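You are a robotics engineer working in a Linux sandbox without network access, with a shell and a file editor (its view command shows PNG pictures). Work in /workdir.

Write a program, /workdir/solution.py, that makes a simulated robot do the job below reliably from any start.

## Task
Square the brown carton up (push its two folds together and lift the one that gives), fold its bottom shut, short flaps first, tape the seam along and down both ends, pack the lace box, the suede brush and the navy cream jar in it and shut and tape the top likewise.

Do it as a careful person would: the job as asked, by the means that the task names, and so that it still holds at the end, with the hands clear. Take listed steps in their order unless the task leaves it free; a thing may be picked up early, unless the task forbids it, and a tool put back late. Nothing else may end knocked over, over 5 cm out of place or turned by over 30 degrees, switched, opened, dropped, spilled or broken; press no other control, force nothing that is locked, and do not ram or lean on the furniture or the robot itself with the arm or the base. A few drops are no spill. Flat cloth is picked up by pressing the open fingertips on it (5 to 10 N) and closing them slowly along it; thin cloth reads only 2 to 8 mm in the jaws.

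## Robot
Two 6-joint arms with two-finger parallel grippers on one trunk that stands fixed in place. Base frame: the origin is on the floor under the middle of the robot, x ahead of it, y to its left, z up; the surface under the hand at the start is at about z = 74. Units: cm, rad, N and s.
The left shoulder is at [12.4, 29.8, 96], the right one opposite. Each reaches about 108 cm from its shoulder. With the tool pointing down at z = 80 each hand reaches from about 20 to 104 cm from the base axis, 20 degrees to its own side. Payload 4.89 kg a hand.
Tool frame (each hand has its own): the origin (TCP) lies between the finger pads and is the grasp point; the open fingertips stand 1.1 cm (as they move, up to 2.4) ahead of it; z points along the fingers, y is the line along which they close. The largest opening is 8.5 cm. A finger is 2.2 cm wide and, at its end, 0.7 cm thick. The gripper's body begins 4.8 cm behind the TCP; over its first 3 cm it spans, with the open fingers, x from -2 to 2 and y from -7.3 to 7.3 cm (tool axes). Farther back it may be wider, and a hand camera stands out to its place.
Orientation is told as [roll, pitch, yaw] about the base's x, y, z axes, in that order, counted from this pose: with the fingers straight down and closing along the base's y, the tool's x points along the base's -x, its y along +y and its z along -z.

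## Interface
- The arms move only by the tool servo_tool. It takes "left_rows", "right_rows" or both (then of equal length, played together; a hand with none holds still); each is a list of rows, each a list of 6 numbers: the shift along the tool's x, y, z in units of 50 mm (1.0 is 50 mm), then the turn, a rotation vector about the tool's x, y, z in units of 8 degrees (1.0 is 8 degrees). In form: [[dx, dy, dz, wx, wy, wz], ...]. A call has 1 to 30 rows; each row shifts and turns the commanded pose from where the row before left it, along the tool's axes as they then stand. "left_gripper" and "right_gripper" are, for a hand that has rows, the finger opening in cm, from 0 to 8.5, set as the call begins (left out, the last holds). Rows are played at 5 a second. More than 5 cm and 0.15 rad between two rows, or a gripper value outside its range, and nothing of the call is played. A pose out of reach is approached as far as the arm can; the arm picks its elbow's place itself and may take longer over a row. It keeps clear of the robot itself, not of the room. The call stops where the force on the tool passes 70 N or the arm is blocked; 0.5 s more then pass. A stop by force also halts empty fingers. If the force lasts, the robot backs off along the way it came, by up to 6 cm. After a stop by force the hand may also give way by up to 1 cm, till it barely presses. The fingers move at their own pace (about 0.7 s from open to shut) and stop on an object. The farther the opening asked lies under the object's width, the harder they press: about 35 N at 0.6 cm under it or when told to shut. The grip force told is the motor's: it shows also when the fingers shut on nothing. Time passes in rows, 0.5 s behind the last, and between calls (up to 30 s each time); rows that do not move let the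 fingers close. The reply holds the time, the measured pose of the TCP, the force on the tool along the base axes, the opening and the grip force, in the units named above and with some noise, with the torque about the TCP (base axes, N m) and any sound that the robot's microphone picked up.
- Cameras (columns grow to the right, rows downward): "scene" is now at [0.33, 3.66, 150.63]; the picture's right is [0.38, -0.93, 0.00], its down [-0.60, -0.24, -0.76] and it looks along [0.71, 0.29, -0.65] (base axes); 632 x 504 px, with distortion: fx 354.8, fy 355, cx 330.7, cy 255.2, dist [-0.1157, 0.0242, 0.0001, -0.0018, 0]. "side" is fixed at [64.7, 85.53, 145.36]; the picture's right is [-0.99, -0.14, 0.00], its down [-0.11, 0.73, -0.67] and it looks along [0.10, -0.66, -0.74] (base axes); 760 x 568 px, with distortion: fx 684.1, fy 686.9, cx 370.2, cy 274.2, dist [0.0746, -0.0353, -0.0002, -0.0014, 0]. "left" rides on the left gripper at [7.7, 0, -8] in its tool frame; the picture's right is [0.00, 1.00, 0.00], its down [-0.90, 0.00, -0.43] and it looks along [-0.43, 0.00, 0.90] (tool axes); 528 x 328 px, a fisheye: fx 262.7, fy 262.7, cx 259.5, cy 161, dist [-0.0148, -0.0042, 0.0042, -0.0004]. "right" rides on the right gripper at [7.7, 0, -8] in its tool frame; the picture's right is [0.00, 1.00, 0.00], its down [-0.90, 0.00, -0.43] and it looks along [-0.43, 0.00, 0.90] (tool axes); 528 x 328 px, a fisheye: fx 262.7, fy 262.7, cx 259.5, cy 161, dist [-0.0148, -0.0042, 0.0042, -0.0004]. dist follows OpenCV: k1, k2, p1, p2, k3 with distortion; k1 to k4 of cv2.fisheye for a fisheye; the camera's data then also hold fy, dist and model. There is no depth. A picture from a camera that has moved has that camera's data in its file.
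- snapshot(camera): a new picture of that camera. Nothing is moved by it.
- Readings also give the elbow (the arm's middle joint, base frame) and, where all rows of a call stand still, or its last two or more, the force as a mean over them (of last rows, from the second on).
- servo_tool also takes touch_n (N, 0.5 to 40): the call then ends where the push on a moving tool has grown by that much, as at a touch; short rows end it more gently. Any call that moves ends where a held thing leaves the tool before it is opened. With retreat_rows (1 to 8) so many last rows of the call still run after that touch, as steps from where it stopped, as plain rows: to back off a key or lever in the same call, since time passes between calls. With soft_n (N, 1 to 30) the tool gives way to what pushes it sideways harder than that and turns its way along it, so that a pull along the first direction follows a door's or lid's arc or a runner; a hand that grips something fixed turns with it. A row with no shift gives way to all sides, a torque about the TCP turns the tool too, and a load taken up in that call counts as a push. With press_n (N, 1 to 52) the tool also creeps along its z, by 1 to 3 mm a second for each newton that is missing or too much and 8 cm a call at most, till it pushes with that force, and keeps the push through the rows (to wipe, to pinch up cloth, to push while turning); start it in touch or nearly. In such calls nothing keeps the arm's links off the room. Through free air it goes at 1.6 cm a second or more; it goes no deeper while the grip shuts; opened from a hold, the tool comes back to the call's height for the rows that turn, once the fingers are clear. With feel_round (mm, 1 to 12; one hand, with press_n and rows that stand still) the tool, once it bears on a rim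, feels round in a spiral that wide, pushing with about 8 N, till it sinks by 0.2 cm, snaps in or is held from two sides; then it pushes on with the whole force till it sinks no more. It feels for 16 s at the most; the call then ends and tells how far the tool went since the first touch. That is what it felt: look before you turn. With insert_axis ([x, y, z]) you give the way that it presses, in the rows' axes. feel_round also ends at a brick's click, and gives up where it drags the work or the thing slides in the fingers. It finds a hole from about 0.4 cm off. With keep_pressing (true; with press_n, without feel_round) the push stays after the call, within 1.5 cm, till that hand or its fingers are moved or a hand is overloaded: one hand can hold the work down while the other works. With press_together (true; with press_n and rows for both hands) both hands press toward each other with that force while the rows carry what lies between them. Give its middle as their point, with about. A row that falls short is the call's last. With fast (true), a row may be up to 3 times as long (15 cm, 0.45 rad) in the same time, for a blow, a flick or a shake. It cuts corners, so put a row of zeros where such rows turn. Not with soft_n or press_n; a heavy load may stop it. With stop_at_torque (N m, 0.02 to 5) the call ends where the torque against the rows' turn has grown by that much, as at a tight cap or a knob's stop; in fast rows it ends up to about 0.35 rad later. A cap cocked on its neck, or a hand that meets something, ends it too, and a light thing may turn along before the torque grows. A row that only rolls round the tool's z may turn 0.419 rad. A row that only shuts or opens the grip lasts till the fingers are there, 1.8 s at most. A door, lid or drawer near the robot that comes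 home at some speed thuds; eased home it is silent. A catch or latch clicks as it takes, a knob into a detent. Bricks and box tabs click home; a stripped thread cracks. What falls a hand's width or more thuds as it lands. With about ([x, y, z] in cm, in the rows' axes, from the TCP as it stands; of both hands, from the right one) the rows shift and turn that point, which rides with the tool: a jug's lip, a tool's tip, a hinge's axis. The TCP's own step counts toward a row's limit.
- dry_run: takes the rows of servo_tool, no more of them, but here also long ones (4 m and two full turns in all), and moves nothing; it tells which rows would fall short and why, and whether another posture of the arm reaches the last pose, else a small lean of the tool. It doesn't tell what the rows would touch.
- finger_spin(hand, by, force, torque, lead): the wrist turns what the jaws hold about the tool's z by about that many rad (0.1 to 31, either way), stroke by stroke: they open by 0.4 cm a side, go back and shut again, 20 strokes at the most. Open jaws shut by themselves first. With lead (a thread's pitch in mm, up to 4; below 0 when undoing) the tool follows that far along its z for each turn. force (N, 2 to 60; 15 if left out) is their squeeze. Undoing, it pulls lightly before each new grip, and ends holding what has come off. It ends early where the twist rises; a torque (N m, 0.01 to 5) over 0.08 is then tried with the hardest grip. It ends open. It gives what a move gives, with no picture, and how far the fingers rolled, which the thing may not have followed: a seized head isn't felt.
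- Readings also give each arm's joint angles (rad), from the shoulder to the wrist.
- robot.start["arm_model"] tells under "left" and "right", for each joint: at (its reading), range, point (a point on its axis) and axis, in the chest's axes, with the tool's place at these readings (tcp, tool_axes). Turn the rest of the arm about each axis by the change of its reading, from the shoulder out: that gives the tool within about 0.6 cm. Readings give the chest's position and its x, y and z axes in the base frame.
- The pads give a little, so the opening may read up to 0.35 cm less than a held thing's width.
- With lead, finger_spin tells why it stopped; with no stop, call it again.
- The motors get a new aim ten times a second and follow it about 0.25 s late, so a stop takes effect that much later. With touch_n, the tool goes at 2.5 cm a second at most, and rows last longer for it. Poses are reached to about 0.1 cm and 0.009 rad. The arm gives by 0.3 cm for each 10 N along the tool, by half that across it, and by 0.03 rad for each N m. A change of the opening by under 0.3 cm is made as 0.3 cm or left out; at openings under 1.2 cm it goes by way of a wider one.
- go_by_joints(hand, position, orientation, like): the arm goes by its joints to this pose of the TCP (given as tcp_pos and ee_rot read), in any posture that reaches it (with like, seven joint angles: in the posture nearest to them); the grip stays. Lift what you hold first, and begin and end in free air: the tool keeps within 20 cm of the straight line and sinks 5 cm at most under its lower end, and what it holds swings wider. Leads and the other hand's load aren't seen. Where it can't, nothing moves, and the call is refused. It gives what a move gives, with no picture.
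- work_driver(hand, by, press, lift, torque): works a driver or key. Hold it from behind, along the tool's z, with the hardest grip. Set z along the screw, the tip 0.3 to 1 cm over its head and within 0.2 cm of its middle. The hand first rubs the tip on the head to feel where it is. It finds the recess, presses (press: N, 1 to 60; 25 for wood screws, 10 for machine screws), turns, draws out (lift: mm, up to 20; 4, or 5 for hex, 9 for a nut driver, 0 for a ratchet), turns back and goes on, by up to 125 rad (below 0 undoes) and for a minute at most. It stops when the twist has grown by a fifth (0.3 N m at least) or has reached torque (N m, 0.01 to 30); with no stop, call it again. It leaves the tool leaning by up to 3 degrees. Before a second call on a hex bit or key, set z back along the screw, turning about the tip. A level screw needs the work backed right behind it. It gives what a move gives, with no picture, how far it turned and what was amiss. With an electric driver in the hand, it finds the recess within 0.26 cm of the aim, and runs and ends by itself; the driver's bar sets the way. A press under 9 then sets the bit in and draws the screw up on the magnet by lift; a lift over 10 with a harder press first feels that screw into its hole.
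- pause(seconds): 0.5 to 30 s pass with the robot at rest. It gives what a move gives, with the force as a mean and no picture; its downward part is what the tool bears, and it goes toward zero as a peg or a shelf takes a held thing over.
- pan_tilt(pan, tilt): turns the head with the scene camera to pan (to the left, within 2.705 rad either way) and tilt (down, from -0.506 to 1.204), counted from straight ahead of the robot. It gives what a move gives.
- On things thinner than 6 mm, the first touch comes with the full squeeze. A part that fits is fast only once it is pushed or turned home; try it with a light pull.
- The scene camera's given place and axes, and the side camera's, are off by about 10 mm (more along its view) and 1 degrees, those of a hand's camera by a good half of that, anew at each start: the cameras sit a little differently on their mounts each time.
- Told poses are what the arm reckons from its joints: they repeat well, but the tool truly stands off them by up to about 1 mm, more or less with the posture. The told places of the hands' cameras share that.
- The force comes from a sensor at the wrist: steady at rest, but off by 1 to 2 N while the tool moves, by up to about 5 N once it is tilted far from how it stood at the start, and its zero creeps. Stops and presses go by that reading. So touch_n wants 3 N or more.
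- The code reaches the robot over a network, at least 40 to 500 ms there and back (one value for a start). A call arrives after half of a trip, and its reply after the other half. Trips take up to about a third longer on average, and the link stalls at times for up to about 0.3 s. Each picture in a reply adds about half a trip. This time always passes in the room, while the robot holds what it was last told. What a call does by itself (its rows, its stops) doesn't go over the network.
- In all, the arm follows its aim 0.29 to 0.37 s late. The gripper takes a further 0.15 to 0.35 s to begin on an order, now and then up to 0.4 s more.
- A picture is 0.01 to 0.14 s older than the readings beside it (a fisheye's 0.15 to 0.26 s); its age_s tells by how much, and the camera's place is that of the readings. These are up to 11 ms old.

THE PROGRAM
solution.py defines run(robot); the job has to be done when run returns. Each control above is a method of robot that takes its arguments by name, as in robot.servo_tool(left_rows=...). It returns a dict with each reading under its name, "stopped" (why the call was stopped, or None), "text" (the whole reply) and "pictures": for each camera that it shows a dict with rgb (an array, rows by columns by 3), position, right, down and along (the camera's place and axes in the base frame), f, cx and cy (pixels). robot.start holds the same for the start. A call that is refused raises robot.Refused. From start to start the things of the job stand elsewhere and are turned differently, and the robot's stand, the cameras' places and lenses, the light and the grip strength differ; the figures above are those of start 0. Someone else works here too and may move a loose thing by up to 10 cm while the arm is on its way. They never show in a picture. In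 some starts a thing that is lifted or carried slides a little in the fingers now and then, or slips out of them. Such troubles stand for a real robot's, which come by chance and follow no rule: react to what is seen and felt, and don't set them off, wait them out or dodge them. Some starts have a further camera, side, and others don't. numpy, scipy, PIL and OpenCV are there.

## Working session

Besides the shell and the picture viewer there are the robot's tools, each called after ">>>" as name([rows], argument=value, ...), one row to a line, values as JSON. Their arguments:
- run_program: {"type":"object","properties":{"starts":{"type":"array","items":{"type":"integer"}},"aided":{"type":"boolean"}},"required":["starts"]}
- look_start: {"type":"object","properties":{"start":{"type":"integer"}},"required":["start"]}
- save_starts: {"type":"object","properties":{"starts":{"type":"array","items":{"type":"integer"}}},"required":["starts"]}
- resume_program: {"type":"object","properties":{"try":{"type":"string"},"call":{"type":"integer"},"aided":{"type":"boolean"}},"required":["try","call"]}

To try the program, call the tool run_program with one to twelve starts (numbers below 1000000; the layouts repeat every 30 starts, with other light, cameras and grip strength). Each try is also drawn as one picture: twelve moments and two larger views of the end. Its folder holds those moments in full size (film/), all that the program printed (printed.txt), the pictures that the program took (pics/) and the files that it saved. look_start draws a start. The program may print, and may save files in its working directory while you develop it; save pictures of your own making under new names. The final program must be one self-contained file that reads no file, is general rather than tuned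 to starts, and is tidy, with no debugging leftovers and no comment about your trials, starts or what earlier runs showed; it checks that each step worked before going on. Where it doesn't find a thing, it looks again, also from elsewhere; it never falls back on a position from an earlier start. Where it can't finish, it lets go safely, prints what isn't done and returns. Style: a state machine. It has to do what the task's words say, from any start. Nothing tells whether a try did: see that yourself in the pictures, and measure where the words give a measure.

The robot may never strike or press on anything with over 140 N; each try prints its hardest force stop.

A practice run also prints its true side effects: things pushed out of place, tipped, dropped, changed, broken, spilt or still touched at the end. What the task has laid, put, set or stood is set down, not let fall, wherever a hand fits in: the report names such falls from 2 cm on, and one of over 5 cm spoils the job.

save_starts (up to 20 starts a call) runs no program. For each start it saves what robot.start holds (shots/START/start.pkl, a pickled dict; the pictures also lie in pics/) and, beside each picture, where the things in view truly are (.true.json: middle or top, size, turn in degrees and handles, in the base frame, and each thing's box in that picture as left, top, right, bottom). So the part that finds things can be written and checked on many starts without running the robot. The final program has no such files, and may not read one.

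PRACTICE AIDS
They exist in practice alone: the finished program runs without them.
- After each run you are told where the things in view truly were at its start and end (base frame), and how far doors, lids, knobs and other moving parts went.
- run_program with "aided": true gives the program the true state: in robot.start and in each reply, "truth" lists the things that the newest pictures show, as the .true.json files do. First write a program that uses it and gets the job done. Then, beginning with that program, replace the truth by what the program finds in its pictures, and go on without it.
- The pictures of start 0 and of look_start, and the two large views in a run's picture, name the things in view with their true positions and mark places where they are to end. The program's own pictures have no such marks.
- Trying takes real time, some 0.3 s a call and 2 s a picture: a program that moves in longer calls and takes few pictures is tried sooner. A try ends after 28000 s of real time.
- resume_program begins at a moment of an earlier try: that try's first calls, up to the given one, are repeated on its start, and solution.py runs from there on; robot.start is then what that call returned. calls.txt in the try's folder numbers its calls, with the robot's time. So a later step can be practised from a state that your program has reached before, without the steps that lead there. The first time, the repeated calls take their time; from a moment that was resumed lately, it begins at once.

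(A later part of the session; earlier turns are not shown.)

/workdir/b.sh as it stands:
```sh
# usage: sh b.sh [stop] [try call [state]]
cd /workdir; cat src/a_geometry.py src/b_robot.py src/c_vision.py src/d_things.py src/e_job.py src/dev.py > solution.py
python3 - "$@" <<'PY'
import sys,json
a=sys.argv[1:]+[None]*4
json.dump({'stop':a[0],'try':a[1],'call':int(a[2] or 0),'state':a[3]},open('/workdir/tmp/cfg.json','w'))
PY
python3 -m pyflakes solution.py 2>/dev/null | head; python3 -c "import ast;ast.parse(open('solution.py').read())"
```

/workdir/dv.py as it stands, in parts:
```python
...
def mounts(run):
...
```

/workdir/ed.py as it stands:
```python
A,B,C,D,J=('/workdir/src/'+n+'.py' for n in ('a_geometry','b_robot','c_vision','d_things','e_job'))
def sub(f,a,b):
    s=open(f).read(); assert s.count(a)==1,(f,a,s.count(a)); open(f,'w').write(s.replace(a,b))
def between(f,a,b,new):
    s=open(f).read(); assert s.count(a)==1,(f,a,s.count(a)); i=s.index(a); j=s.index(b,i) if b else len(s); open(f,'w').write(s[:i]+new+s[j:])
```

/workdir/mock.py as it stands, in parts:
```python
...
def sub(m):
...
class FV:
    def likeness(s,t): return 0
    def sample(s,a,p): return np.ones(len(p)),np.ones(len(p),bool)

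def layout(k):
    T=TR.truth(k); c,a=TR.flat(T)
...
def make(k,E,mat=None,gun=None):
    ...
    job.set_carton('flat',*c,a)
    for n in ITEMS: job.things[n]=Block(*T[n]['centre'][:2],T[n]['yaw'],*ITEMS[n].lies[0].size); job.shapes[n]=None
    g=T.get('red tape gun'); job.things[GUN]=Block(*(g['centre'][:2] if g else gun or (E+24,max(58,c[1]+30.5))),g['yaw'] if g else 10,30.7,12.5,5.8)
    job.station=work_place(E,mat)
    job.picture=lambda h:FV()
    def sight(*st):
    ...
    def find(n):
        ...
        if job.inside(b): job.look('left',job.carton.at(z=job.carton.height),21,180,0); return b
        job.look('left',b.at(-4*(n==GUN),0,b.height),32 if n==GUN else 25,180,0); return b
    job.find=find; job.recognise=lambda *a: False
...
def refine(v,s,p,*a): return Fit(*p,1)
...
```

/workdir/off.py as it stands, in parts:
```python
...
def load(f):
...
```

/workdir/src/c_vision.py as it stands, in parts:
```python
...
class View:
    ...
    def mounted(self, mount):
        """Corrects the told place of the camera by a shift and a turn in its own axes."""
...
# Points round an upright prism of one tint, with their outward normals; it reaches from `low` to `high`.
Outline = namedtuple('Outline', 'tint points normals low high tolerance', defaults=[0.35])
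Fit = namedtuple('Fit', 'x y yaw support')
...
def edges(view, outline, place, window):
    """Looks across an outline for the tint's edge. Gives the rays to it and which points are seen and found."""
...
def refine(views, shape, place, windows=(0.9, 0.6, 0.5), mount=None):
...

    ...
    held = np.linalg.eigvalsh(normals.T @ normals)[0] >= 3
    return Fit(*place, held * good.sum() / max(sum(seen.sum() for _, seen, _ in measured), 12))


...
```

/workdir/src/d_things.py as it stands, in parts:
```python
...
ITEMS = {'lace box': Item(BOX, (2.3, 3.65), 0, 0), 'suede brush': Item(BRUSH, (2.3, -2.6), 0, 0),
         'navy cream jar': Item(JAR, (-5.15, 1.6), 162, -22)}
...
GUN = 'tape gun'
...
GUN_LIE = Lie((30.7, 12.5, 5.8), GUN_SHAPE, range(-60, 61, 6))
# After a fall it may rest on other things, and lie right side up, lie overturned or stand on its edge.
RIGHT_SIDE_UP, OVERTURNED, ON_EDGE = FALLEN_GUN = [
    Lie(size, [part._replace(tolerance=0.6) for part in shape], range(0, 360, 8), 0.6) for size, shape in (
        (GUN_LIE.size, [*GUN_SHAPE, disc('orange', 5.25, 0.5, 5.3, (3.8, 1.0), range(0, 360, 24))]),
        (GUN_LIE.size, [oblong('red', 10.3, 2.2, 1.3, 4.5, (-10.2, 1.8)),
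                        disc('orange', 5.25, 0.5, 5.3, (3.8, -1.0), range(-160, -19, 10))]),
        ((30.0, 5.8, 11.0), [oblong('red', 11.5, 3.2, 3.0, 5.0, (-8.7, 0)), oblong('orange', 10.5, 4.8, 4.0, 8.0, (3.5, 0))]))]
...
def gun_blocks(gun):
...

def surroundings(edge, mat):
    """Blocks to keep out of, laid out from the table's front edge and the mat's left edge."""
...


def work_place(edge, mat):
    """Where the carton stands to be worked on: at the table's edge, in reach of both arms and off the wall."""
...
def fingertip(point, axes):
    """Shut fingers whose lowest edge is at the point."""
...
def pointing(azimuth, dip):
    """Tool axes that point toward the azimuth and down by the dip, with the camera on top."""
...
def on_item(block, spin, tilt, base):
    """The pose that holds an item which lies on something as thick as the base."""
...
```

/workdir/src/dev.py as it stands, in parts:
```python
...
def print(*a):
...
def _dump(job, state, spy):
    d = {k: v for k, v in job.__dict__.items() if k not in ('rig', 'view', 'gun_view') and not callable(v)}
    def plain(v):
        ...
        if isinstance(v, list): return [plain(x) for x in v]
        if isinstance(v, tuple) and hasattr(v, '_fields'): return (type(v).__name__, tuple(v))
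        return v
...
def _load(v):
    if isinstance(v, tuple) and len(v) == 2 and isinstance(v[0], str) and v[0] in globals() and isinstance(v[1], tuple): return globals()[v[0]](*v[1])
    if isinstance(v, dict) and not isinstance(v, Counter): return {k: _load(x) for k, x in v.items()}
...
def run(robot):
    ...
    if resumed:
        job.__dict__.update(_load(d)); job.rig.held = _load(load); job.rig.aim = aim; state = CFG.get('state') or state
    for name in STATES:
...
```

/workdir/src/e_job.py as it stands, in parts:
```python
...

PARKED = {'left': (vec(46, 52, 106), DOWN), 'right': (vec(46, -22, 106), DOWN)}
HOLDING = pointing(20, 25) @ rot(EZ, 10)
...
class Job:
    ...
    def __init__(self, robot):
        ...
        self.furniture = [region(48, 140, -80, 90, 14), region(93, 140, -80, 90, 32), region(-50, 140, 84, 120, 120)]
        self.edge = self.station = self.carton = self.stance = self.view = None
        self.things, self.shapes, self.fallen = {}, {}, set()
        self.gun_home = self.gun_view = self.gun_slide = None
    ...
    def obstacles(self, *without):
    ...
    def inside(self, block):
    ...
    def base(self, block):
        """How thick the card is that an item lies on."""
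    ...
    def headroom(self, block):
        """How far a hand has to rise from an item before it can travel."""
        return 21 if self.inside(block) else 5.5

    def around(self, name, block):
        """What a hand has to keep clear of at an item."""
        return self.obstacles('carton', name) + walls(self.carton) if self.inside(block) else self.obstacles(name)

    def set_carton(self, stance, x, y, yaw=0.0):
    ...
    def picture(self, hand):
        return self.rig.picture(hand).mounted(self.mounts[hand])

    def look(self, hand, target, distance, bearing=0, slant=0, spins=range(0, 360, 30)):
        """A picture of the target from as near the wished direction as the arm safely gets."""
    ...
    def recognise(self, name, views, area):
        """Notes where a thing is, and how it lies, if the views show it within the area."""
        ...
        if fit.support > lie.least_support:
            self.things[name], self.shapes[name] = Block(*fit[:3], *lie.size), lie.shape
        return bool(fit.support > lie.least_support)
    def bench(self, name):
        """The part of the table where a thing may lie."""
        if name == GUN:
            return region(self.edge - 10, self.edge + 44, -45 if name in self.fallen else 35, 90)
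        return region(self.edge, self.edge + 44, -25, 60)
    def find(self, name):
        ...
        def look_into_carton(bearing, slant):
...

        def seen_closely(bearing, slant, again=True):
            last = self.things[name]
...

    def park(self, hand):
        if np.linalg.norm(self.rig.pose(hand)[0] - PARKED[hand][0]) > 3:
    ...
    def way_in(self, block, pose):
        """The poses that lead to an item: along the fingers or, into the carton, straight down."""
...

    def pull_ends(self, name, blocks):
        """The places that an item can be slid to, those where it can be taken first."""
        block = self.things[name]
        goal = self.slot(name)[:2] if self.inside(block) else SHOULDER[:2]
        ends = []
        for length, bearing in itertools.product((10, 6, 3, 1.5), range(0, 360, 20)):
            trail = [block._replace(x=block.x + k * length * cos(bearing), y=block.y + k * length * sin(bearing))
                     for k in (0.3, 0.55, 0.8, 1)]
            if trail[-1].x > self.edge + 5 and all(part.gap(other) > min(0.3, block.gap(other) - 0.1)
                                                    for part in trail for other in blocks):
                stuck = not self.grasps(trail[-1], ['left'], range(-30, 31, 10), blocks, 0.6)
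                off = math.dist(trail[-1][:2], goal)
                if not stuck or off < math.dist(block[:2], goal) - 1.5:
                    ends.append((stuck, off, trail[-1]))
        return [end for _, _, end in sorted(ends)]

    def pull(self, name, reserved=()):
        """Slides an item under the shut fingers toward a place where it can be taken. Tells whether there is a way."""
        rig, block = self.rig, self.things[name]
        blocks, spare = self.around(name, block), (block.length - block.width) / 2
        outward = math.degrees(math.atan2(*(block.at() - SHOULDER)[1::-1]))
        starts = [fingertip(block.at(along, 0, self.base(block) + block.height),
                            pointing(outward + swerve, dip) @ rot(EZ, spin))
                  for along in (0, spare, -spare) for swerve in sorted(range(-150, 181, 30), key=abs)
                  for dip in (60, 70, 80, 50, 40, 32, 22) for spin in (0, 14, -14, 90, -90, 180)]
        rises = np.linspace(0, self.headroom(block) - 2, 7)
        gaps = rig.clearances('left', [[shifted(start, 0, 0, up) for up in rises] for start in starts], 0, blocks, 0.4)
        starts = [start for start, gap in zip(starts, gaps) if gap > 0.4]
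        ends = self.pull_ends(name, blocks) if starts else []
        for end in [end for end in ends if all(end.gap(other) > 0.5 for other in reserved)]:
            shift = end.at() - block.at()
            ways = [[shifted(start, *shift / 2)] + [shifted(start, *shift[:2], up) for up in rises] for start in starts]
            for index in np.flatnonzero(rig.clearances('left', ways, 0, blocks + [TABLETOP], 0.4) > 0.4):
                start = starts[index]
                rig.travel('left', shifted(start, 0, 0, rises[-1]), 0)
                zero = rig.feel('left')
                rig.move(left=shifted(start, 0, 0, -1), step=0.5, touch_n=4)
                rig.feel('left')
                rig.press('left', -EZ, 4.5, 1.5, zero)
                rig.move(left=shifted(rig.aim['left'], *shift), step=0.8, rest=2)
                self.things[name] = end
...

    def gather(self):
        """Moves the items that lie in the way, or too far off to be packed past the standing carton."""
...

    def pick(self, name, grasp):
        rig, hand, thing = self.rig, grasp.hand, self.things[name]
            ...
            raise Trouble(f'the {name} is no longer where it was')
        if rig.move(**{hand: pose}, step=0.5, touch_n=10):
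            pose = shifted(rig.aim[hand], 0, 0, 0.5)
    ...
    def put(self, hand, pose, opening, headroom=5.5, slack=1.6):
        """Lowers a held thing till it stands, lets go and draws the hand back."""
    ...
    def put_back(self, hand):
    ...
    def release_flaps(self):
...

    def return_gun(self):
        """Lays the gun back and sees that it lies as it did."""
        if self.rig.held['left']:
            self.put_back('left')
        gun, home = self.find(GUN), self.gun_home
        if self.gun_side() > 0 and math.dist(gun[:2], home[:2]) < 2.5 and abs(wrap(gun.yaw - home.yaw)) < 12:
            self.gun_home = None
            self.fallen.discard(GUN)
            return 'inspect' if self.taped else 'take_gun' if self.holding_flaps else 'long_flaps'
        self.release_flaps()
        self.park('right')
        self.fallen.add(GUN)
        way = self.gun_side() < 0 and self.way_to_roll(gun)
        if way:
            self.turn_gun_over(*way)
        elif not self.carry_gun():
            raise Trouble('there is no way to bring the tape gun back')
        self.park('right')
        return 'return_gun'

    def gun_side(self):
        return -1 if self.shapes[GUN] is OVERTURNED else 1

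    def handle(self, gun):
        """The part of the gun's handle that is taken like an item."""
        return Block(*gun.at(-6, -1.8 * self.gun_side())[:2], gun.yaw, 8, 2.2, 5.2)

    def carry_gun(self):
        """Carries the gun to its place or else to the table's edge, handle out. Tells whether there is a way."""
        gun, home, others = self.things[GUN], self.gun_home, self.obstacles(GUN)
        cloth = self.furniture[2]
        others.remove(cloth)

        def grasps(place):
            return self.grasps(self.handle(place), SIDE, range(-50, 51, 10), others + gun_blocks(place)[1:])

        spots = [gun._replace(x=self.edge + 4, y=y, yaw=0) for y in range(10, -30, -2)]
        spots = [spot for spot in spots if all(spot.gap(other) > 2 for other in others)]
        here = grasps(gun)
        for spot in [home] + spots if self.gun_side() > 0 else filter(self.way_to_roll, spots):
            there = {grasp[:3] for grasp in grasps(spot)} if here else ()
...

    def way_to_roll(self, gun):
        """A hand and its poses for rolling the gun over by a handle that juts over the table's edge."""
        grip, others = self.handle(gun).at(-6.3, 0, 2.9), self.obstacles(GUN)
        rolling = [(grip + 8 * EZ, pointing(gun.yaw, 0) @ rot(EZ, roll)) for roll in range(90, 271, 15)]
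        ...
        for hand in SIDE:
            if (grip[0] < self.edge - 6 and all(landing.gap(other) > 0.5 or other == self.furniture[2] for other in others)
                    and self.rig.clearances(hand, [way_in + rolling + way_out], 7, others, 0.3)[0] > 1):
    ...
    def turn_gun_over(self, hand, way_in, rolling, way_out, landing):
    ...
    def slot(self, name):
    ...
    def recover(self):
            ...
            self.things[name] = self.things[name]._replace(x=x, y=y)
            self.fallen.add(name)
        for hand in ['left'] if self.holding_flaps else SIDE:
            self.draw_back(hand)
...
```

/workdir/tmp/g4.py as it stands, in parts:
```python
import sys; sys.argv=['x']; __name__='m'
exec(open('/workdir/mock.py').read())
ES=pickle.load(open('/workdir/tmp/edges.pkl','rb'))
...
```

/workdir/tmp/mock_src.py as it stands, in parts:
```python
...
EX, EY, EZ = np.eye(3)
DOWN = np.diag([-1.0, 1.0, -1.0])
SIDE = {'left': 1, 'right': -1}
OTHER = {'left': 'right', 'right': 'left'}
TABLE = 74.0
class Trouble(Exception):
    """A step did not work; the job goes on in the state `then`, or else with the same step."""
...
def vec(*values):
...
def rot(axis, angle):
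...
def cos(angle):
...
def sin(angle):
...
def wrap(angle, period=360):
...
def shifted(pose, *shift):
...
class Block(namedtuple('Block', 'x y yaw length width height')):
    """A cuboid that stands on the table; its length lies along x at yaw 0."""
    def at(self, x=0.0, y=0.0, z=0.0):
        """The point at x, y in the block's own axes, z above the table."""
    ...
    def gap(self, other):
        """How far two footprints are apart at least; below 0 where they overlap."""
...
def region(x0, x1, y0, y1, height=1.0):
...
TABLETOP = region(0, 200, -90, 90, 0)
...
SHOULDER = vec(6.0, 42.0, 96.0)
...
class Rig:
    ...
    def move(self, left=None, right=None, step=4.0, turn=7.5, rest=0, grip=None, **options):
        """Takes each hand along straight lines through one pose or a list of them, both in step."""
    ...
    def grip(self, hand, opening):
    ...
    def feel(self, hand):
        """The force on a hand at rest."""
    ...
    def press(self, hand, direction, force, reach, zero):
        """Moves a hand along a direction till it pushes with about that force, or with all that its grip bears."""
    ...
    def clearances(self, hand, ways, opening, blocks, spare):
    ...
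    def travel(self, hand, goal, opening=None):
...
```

View /workdir/tmp/m1.png

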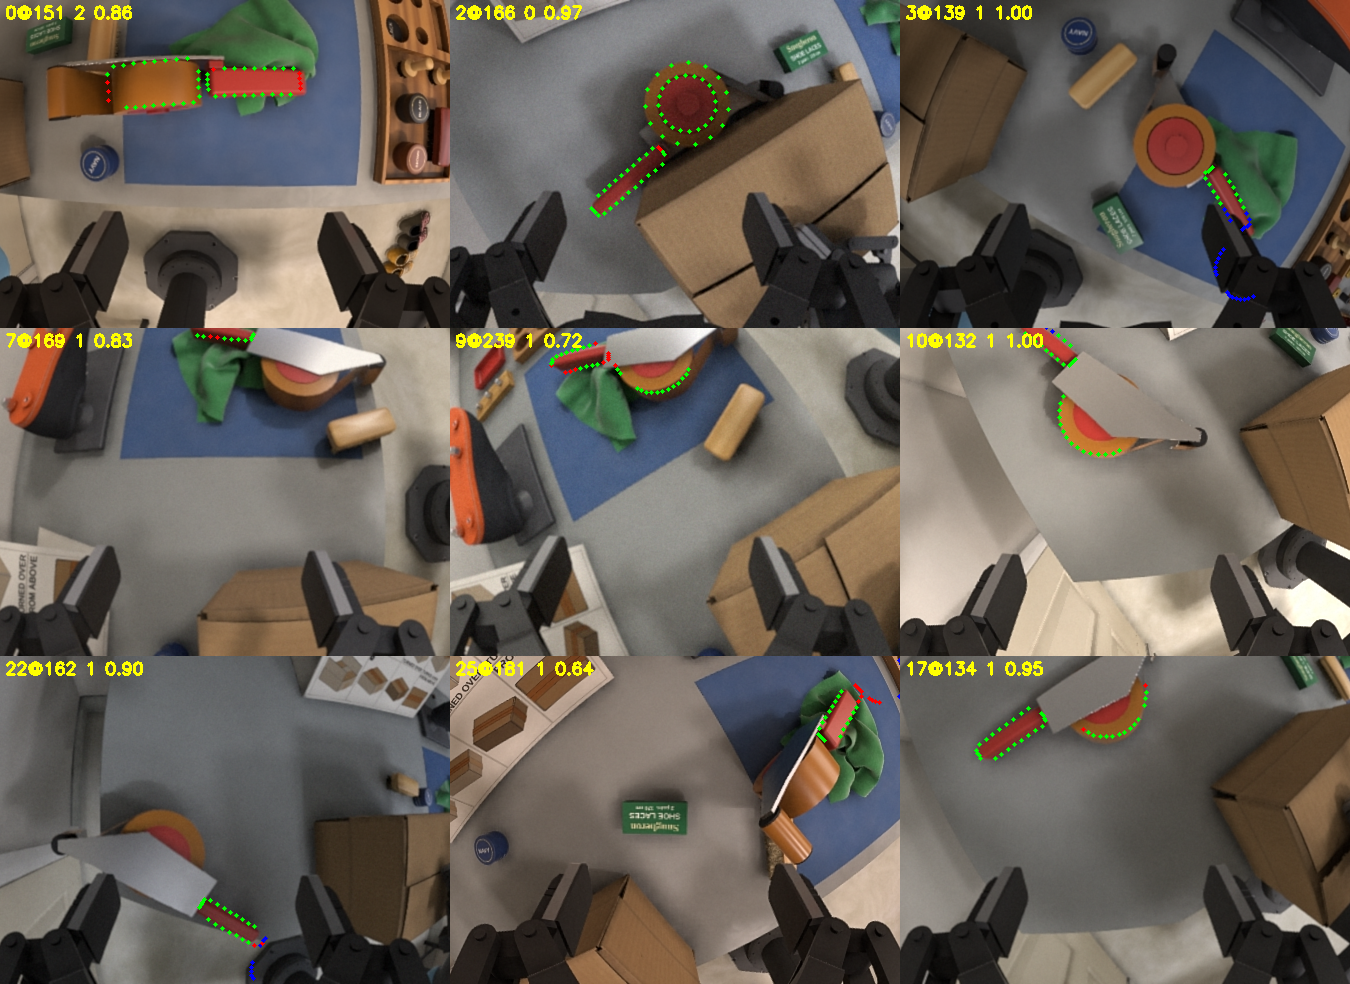

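```bash
cd /workdir && cat > tmp/e56.py <<'E'
import sys,re; sys.path.insert(0,'/workdir')
from ed import *
sub(C,"""Outline = namedtuple('Outline', 'tint points normals low high tolerance', defaults=[0.35])""",
"""# An edge within `tolerance` supports a fit; at least the share `in_sight` of the points is expected to show.
Outline = namedtuple('Outline', 'tint points normals low high tolerance in_sight', defaults=[0.35, 0.0])""")
sub(C,"""    return Fit(*place, held * good.sum() / max(sum(seen.sum() for _, seen, _ in measured), 12))""",
"""    expected = sum(max(seen.sum(), shape[0].in_sight * len(seen)) for _, seen, _ in measured)
    return Fit(*place, held * good.sum() / max(expected, 12))""")
sub(D,"part._replace(tolerance=0.6) for part in shape], range(0, 360, 8), 0.6)","part._replace(tolerance=0.6, in_sight=0.9) for part in shape], range(0, 360, 8), 0.64)")
sub(D,"RIGHT_SIDE_UP, OVERTURNED, ON_EDGE = FALLEN_GUN = [","_, OVERTURNED, ON_EDGE = FALLEN_GUN = [")
sub(J,"'right': (vec(46, -22, 106), DOWN)}","'right': (vec(46, -32, 106), DOWN)}")
sub(J,"self.things, self.shapes, self.fallen","self.things, self.lies, self.fallen")
sub(J,"self.things[name], self.shapes[name] = Block(*fit[:3], *lie.size), lie.shape","self.things[name], self.lies[name] = Block(*fit[:3], *lie.size), lie")
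sub(J,"""        return self.rig.picture(hand).mounted(self.mounts[hand])
""","""        self.latest = self.rig.picture(hand).mounted(self.mounts[hand])
        return self.latest
""")
sub(J,"self.stance = self.view = None","self.stance = self.view = self.latest = None")
between(J,"        def seen_closely(bearing, slant, again=True):","    def park(self, hand):",'''        def look_at(target, *way):
            hand = 'right' if target[1] < -8 and not self.holding_flaps else 'left'
            if not self.holding_flaps:
                self.park(OTHER[hand])
            return self.look(hand, target, *way)

        def seen_closely(bearing, slant, again=True):
            last = self.things[name]
            if self.inside(last):
                return look_into_carton(bearing, slant)
            target = last.at(-4 * (name == GUN), 0, last.height)
            view = look_at(target, 32 if name == GUN else 25, bearing, slant)
            if not self.recognise(name, [view], Block(*target[:2], 0, 20 + last.length, 20 + last.length, 0)):
                return False
            now = self.things[name]
            centred = math.dist(target[:2], now.at(-4 * (name == GUN))[:2]) < 4
            return centred or not again or seen_closely(180, 0, False)

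        if name in self.things and any(seen_closely(*way) for way in ((180, 0), (120, 25), (240, 25))):
            return self.things[name]
        if name in ITEMS and self.stance == 'top open' and look_into_carton(180, 0):
            return self.things[name]
        for x, y in ((12, 0), (30, 5), (30, 35), (15, 58), (35, 65), (20, -22)):
            view = look_at(vec(self.edge + x, y, TABLE), 36)
            if self.recognise(name, [view], self.bench(name)) and seen_closely(180, 0):
                return self.things[name]
        raise Trouble(f'the {name} is not found')

''')
sub(J,"Block(*target[:2], 0, 20 + last.length, 20 + last.length, 0)","Block(*target[:2], 0, size, size, 0)")
sub(J,"""            view = look_at(target, 32 if name == GUN else 25, bearing, slant)
""","""            distance, size = (32, 50) if name == GUN else (25, 28)
            view = look_at(target, distance, bearing, slant)
""")
sub(J,"region(self.edge - 10, self.edge + 44, -45","region(self.edge - 10, self.edge + 52, -45")
between(J,"    def pull_ends(self, name, blocks):","    def gather(self):",'''    def pull_ends(self, name, blocks):
        """The places that a thing can be slid to, those where it can be taken first."""
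        block = self.things[name]
        goal = self.slot(name)[:2] if self.inside(block) else SHOULDER[:2]
        ends = []
        for length, bearing in itertools.product((10, 6, 3, 1.5), range(0, 360, 20)):
            trail = [block._replace(x=block.x + k * length * cos(bearing), y=block.y + k * length * sin(bearing))
                     for k in (0.3, 0.55, 0.8, 1)]
            end = trail[-1]
            if end.x > self.edge + 5 and all(part.gap(other) > min(0.3, block.gap(other) - 0.1)
                                             for part in trail for other in blocks):
                if self.lies[name] is ON_EDGE:  # drawn sideways, the gun lies down
                    stuck = length * abs(sin(bearing - block.yaw)) < 5.5
                else:
                    stuck = not self.grasps(self.handle(end) if name == GUN else end, ['left'], range(-30, 31, 10), blocks, 0.6)
                off = math.dist(end[:2], goal)
                if not stuck or off < math.dist(block[:2], goal) - 1.5:
                    ends.append((stuck, off, end))
        return [end for _, _, end in sorted(ends)]

    def pull(self, name, reserved=(), hand='left'):
        """Slides a thing under the shut fingers toward a place where it can be taken. Tells whether there is a way."""
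        rig, block = self.rig, self.things[name]
        blocks, spare = self.around(name, block), (block.length - block.width) / 2
        outward = math.degrees(math.atan2(*(block.at() - SHOULDER * (1, SIDE[hand], 1))[1::-1]))
        starts = [fingertip(block.at(along, 0, self.base(block) + block.height),
                            pointing(outward + swerve, dip) @ rot(EZ, spin))
                  for along in ((3,) if name == GUN else (0, spare, -spare))
                  for swerve in sorted(range(-150, 181, 30), key=abs)
                  for dip in (60, 70, 80, 50, 40, 32, 22) for spin in (0, 14, -14, 90, -90, 180)]
        rises = np.linspace(0, self.headroom(block) - 2, 7)
        gaps = rig.clearances(hand, [[shifted(start, 0, 0, up) for up in rises] for start in starts], 0, blocks, 0.4)
        starts = [start for start, gap in zip(starts, gaps) if gap > 0.4]
        ends = self.pull_ends(name, blocks) if starts else []
        for end in [end for end in ends if all(end.gap(other) > 0.5 for other in reserved)]:
            shift = end.at() - block.at()
            ways = [[shifted(start, *shift / 2)] + [shifted(start, *shift[:2], up) for up in rises] for start in starts]
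            for index in np.flatnonzero(rig.clearances(hand, ways, 0, blocks + [TABLETOP], 0.4) > 0.4):
                start = starts[index]
                self.park(OTHER[hand])
                rig.travel(hand, shifted(start, 0, 0, rises[-1]), 0)
                zero = rig.feel(hand)
                rig.move(**{hand: shifted(start, 0, 0, -1.5)}, step=0.5, touch_n=4)
                rig.feel(hand)
                rig.press(hand, -EZ, 9 if name == GUN else 4.5, 1.5, zero)
                rig.move(**{hand: shifted(rig.aim[hand], *shift)}, step=0.8, rest=2)
                self.things[name] = end
                rig.move(**{hand: ways[index][-1]}, step=2)
                rig.grip(hand, 8.5)
                return True
        return False

''')
sub(J,"""        return 21 if self.inside(block) else 5.5
""","""        return 21 if self.inside(block) else 5.5 + 2 * (block.height > 5)
""")
sub(J,'''        """What a hand has to keep clear of at an item."""
''','''        """What a hand has to keep clear of at a thing."""
        if name == GUN:  # it may have fallen on the cloth
            return [other for other in self.obstacles(GUN) if other is not self.furniture[CLOTH]]
''')
sub(D,"def surroundings(edge, mat):","CLOTH = 2\n\n\ndef surroundings(edge, mat):")
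between(J,"    def pick(self, name, grasp):","        if rig.move(**{hand: pose}, step=0.5, touch_n=10):",'''    def pick(self, name, grasp, part=None):
        """Takes an item, or a thing by a part of it, and lifts it clear."""
        rig, hand, block = self.rig, grasp.hand, part or self.things[name]
        self.park(OTHER[hand])
        pose, headroom = on_item(block, grasp.spin, grasp.tilt, self.base(block)), self.headroom(block)
        rig.travel(hand, self.way_in(block, pose)[0], grasp.opening)
        if not part and refine([self.picture(hand)], self.lies[name].shape, np.array(block[:3]), (0.8,)).support < 0.4:
            raise Trouble(f'the {name} is no longer where it was')
''')
between(J,"    def return_gun(self):","    def way_to_roll(self, gun):",'''    def return_gun(self):
        """Lays the gun back and sees that it lies as it did; one that has fallen is brought back step by step."""
        if self.rig.held['left']:
            self.put_back('left')
        if GUN in self.fallen:
            self.park('left')
            self.release_flaps()
        gun, home = self.find(GUN), self.gun_home
        lie = self.lies[GUN]
        if lie not in (OVERTURNED, ON_EDGE) and math.dist(gun[:2], home[:2]) < 2.5 and abs(wrap(gun.yaw - home.yaw)) < 12:
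            self.gun_home = None
            self.fallen.discard(GUN)
            return 'inspect' if self.taped else 'take_gun' if self.holding_flaps else 'long_flaps'
        way = lie is OVERTURNED and self.way_to_roll(gun)
        if GUN not in self.fallen:
            self.fallen.add(GUN)
        elif way:
            self.turn_gun_over(*way)
        elif not (lie is not ON_EDGE and self.carry_gun() or any(self.pull(GUN, hand=hand) for hand in SIDE)):
            raise Trouble('there is no way to bring the tape gun back')
        return 'return_gun'

    def gun_side(self):
        return -1 if self.lies[GUN] is OVERTURNED else 1

    def handle(self, gun, along=-7):
        """A part of the handle of the lying gun, to be taken like an item."""
        return Block(*gun.at(along, -1.8 * self.gun_side())[:2], gun.yaw, 8, 2.2, 5.2)

    def carry_gun(self):
        """Carries the gun to its place or else to the table's edge, handle out. Tells whether there is a way."""
        gun, view = self.things[GUN], self.latest
        others = self.around(GUN, gun)

        def on_cloth(along):
            points = [self.handle(gun, along).at(x, y, 3) for x in (-1, 0, 1) for y in (-2.8, -2, 2, 2.8)]
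            return view.sample(view.likeness('green'), np.array(points))[0].mean() > 0.15

        def grasps(place, along):
            return self.grasps(self.handle(place, along), SIDE, range(-50, 51, 10), others + gun_blocks(place)[1:])

        spots = [gun._replace(x=self.edge + 4, y=y, yaw=0) for y in range(10, -30, -2)]
        spots = [spot for spot in spots if all(spot.gap(other) > 2 for other in others)]
        spots = [self.gun_home] + spots if self.gun_side() > 0 else list(filter(self.way_to_roll, spots))
        here = {along: grasps(gun, along) for along in (-7, -9, -11, -13) if not on_cloth(along)}
        for spot, along in itertools.product(spots, filter(here.get, here)):
            there = {grasp[:3] for grasp in grasps(spot, along)}
            for grasp in [grasp for grasp in here[along] if grasp[:3] in there]:
                self.pick(GUN, grasp, self.handle(gun, along))
                self.put(grasp.hand, on_item(self.handle(spot, along), grasp.spin, grasp.tilt, 0), grasp.opening, 7.5, 4)
                self.things[GUN] = spot
                return True
        return False

''')
sub(J,"lie not in (OVERTURNED, ON_EDGE) and math.dist(gun[:2], home[:2]) < 2.5 and abs(wrap(gun.yaw - home.yaw)) < 12:",
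 "lie is not OVERTURNED and lie is not ON_EDGE and near:")
sub(J,"        lie = self.lies[GUN]\n","        lie, near = self.lies[GUN], math.dist(gun[:2], home[:2]) < 2.5 and abs(wrap(gun.yaw - home.yaw)) < 12\n")
sub(J,"grip, others = self.handle(gun).at(-6.3, 0, 2.9), self.obstacles(GUN)","grip, others = self.handle(gun, -12.3).at(z=2.9), self.around(GUN, gun)")
sub(J,"landing.gap(other) > 0.5 or other == self.furniture[2] for","landing.gap(other) > 0.5 for")
sub(J,"""            self.fallen.add(name)
        for hand in ['left']""","""            self.fallen |= {GUN, *ITEMS} if name == GUN else {name}
        for hand in ['left']""")
s=open('/workdir/src/dev.py').read()
s=s.replace("return (type(v).__name__, tuple(v))","return (type(v).__name__, tuple(map(plain, v)))").replace("return globals()[v[0]](*v[1])","return globals()[v[0]](*map(_load, v[1]))").replace("('rig', 'view', 'gun_view')","('rig', 'view', 'gun_view', 'latest')")
s=s.replace("job.__dict__.update(_load(d));","job.__dict__.update(_load(d)); job.lies = {n: GUN_LIE if n == GUN else ITEMS[n].lies[0] for n in job.things};")
open('/workdir/src/dev.py','w').write(s)
s=open('/workdir/mock.py').read()
s=s.replace("job.shapes[n]=None","job.lies[n]=ITEMS[n].lies[0]").replace("    job.station=work_place(E,mat)\n","    job.station=work_place(E,mat); job.lies[GUN]=GUN_LIE; job.latest=FV0()\n").replace("def layout(k):","class FV0(FV):\n    def sample(s,a,p): return np.zeros(len(p)),np.ones(len(p),bool)\ndef layout(k):")
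s=s.replace("        job.look('left',b.at(-4*(n==GUN)","        h='right' if b.y<-8 else 'left'\n        if not job.holding_flaps: job.park(OTHER[h])\n        job.look(h,b.at(-4*(n==GUN)")
open('/workdir/mock.py','w').write(s)
E
python3 tmp/e56.py; sh b.sh; grep -n "shapes" src/*.py
cat > tmp/mg.py <<'E'
import sys; sys.argv=['x']; __name__='m'
exec(open('/workdir/mock.py').read())
ES=pickle.load(open('/workdir/tmp/edges.pkl','rb'))
import itertools
C=((24,-16,72,0),(24,-16,72,1),(24.4,34.4,281,0),(37,51,268,1),(35,58,196,1),(17,-9,93,2),(27,30,-90,2),(20,60,-90,1),(10,-5,200,0),(16,-18,158,1))
for k in map(int,os.environ['K'].split(',')):
  E,mat=ES[k]
  for x,y,yaw,side in C:
    m,job=make(k,E,mat); job.set_carton('bottom shut',*job.station)
    for n,p in zip(ITEMS,((25,10,90),(18,0,0),(7,-2,0))): job.things[n]=job.things[n]._replace(x=E+p[0],y=p[1],yaw=p[2])
    job.gun_home=job.things[GUN]; job.things[GUN]=Block(E+x,y,yaw,*FALLEN_GUN[side].size); job.lies[GUN]=FALLEN_GUN[side]
    job.fallen.add(GUN); seq=[]; t=time.time()
    def tg(*a,f=job.turn_gun_over):
        f(*a); job.lies[GUN]=FALLEN_GUN[0]; seq.append('FLIP'+a[0])
    job.turn_gun_over=tg
    def pk(n,g,p,f=job.pick): seq.append('%s%d/%d'%(g.hand[0],g.spin,g.tilt)); return f(n,g,p)
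    job.pick=pk
    def pl(n,hand,f=job.pull):
        r=f(n,hand=hand)
        if r:
            seq.append('PULL'+hand[0])
            if job.lies[GUN] is ON_EDGE: job.lies[GUN]=OVERTURNED; job.things[GUN]=Block(*job.things[GUN][:3],*GUN_LIE.size)
        return r
    job.pull=pl
    try:
        for _ in range(8):
            if job.return_gun()!='return_gun': break
            seq.append('(%.0f,%.0f)'%job.things[GUN][:2])
    except Trouble as e: seq.append('TROUBLE '+str(e))
    print(k,E,(x,y,yaw,side),' '.join(seq),'%.0fs'%(time.time()-t))
    W={}
    for key,v in m.warn.items():
        if not key[0].startswith(("tape gun","table","furn2")): W[key[0]]=min(v,W.get(key[0],9))
    if W: print('       ',W)
E
(K=0,8 python3 tmp/mg.py > tmp/o1.txt 2>&1 &); K=7 python3 tmp/mg.py 2>&1 | cut -c1-200; sleep 60; cut -c1-200 tmp/o1.txt
```

```text
7 68.7 (24, -16, 72, 0) r0/0 (73,-14) l0/0 (93,58) 3s
7 68.7 (24, -16, 72, 1) r0/0 (73,-16) FLIPleft (73,-12) l0/0 (93,58) 2s
7 68.7 (24.4, 34.4, 281, 0) l0/0 (93,58) 2s
7 68.7 (37, 51, 268, 1) PULLl (96,51) PULLl (86,51) l180/0 (73,-16) FLIPleft (73,-12) l0/0 (93,58) 8s
7 68.7 (35, 58, 196, 1) PULLl (94,58) l180/-20 (73,-16) FLIPleft (73,-12) l0/0 (93,58) 3s
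7 68.7 (17, -9, 93, 2) PULLl (93,-15) r0/0 (73,-16) FLIPleft (73,-12) l0/0 (93,58) 3s
7 68.7 (27, 30, -90, 2) PULLl (101,32) PULLl (95,32) l180/-10 TROUBLE the left hand finds no clear way to [ 60. -14.  86.] 5s
7 68.7 (20, 60, -90, 1) l180/0 (73,-16) FLIPleft (73,-12) l0/0 (93,58) 3s
7 68.7 (10, -5, 200, 0) PULLl (76,-10) l180/0 (93,58) 4s
7 68.7 (16, -18, 158, 1) r180/0 (73,-16) FLIPleft (73,-12) l0/0 (93,58) 2s
0 58.7 (24, -16, 72, 0) r0/0 (63,-14) l0/0 (83,60) 3s
0 58.7 (24, -16, 72, 1) r0/0 (63,-16) FLIPleft (63,-12) l0/0 (83,60) 3s
0 58.7 (24.4, 34.4, 281, 0) l0/-20 (83,60) 4s
0 58.7 (37, 51, 268, 1) PULLl (86,51) l180/0 (63,-16) FLIPleft (63,-12) l0/0 (83,60) 7s
        {'carton left': -0.1}
0 58.7 (35, 58, 196, 1) PULLl (84,58) l180/0 (63,-16) FLIPleft (63,-12) l0/0 (83,60) 7s
0 58.7 (17, -9, 93, 2) PULLl (83,-15) r0/0 (63,-16) FLIPleft (63,-12) l0/0 (83,60) 3s
0 58.7 (27, 30, -90, 2) PULLl (91,32) l180/0 (63,-16) FLIPleft (63,-12) l0/0 (83,60) 4s
0 58.7 (20, 60, -90, 1) l180/0 (63,-16) FLIPleft (63,-12) l0/0 (83,60) 4s
0 58.7 (10, -5, 200, 0) PULLl (66,-10) l180/0 (83,60) 4s
0 58.7 (16, -18, 158, 1) r180/0 (63,-16) FLIPleft (63,-12) l0/0 (83,60) 2s
8 63.7 (24, -16, 72, 0) r0/0 (68,-14) l0/0 (88,58) 2s
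8 63.7 (24, -16, 72, 1) r0/0 (68,-16) FLIPleft (68,-12) l0/0 (88,58) 4s
8 63.7 (24.4, 34.4, 281, 0) l180/10 (88,58) 6s
8 63.7 (37, 51, 268, 1) PULLl (91,51) l180/0 (68,-16) FLIPleft (68,-12) l0/0 (88,58) 5s
8 63.7 (35, 58, 196, 1) PULLl (89,58) l180/-10 (68,-16) FLIPleft (68,-12) l0/0 (88,58) 5s
8 63.7 (17, -9, 93, 2) PULLl (88,-15) r0/0 (68,-16) FLIPleft (68,-12) l0/0 (88,58) 4s
8 63.7 (27, 30, -90, 2) PULLl (96,32) PULLl (90,32) l180/0 TROUBLE the left hand finds no clear way to [ 61. -14.  86.] 5s
8 63.7 (20, 60, -90, 1) l180/0 (68,-16) FLIPleft (68,-12) l0/0 (88,58) 4s
8 63.7 (10, -5, 200, 0) PULLl (71,-10) l180/0 (88,58) 3s
8 63.7 (16, -18, 158, 1) r180/0 (68,-16) FLIPleft (68,-12) l0/0 (88,58) 3s
```

```bash
cd /workdir; ls; wc -l src/*.py; cat b.sh clean.sh; ls runs | tail -30
```

```text
b.sh
cam.py
clean.sh
dv.py
ed.py
kin.py
last.py
lg.sh
lib0.py
log.txt
mock.py
mode.sh
mont.py
off.py
old
pics
runs
shots
solution.py
src
start0
tmp
tr.sh
truth.py
v.py
  166 src/a_geometry.py
  207 src/b_robot.py
  248 src/c_vision.py
  150 src/d_things.py
   83 src/dev.py
  923 src/e_job.py
 1777 total
# usage: sh b.sh [stop] [try call [state]]
cd /workdir; cat src/a_geometry.py src/b_robot.py src/c_vision.py src/d_things.py src/e_job.py src/dev.py > solution.py
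python3 - "$@" <<'PY'
import sys,json
a=sys.argv[1:]+[None]*4
json.dump({'stop':a[0],'try':a[1],'call':int(a[2] or 0),'state':a[3]},open('/workdir/tmp/cfg.json','w'))
PY
python3 -m pyflakes solution.py 2>/dev/null | head; python3 -c "import ast;ast.parse(open('solution.py').read())"
cd /workdir; cat src/a_geometry.py src/b_robot.py src/c_vision.py src/d_things.py src/e_job.py > solution.py; python3 -m pyflakes solution.py 2>/dev/null; python3 -c "import ast;ast.parse(open('solution.py').read())"; wc solution.py
049_start14
049_start15
049_start17
049_start18
049_start19
049_start21
049_start23
050_start1
050_start13
050_start17
050_start24
050_start25
050_start26
050_start27
050_start28
050_start4
050_start5
050_start6
050_start8
051_start7
052_start0
052_start10
052_start17
052_start2
052_start20
052_start22
052_start25
052_start3
052_start7
052_start9
```

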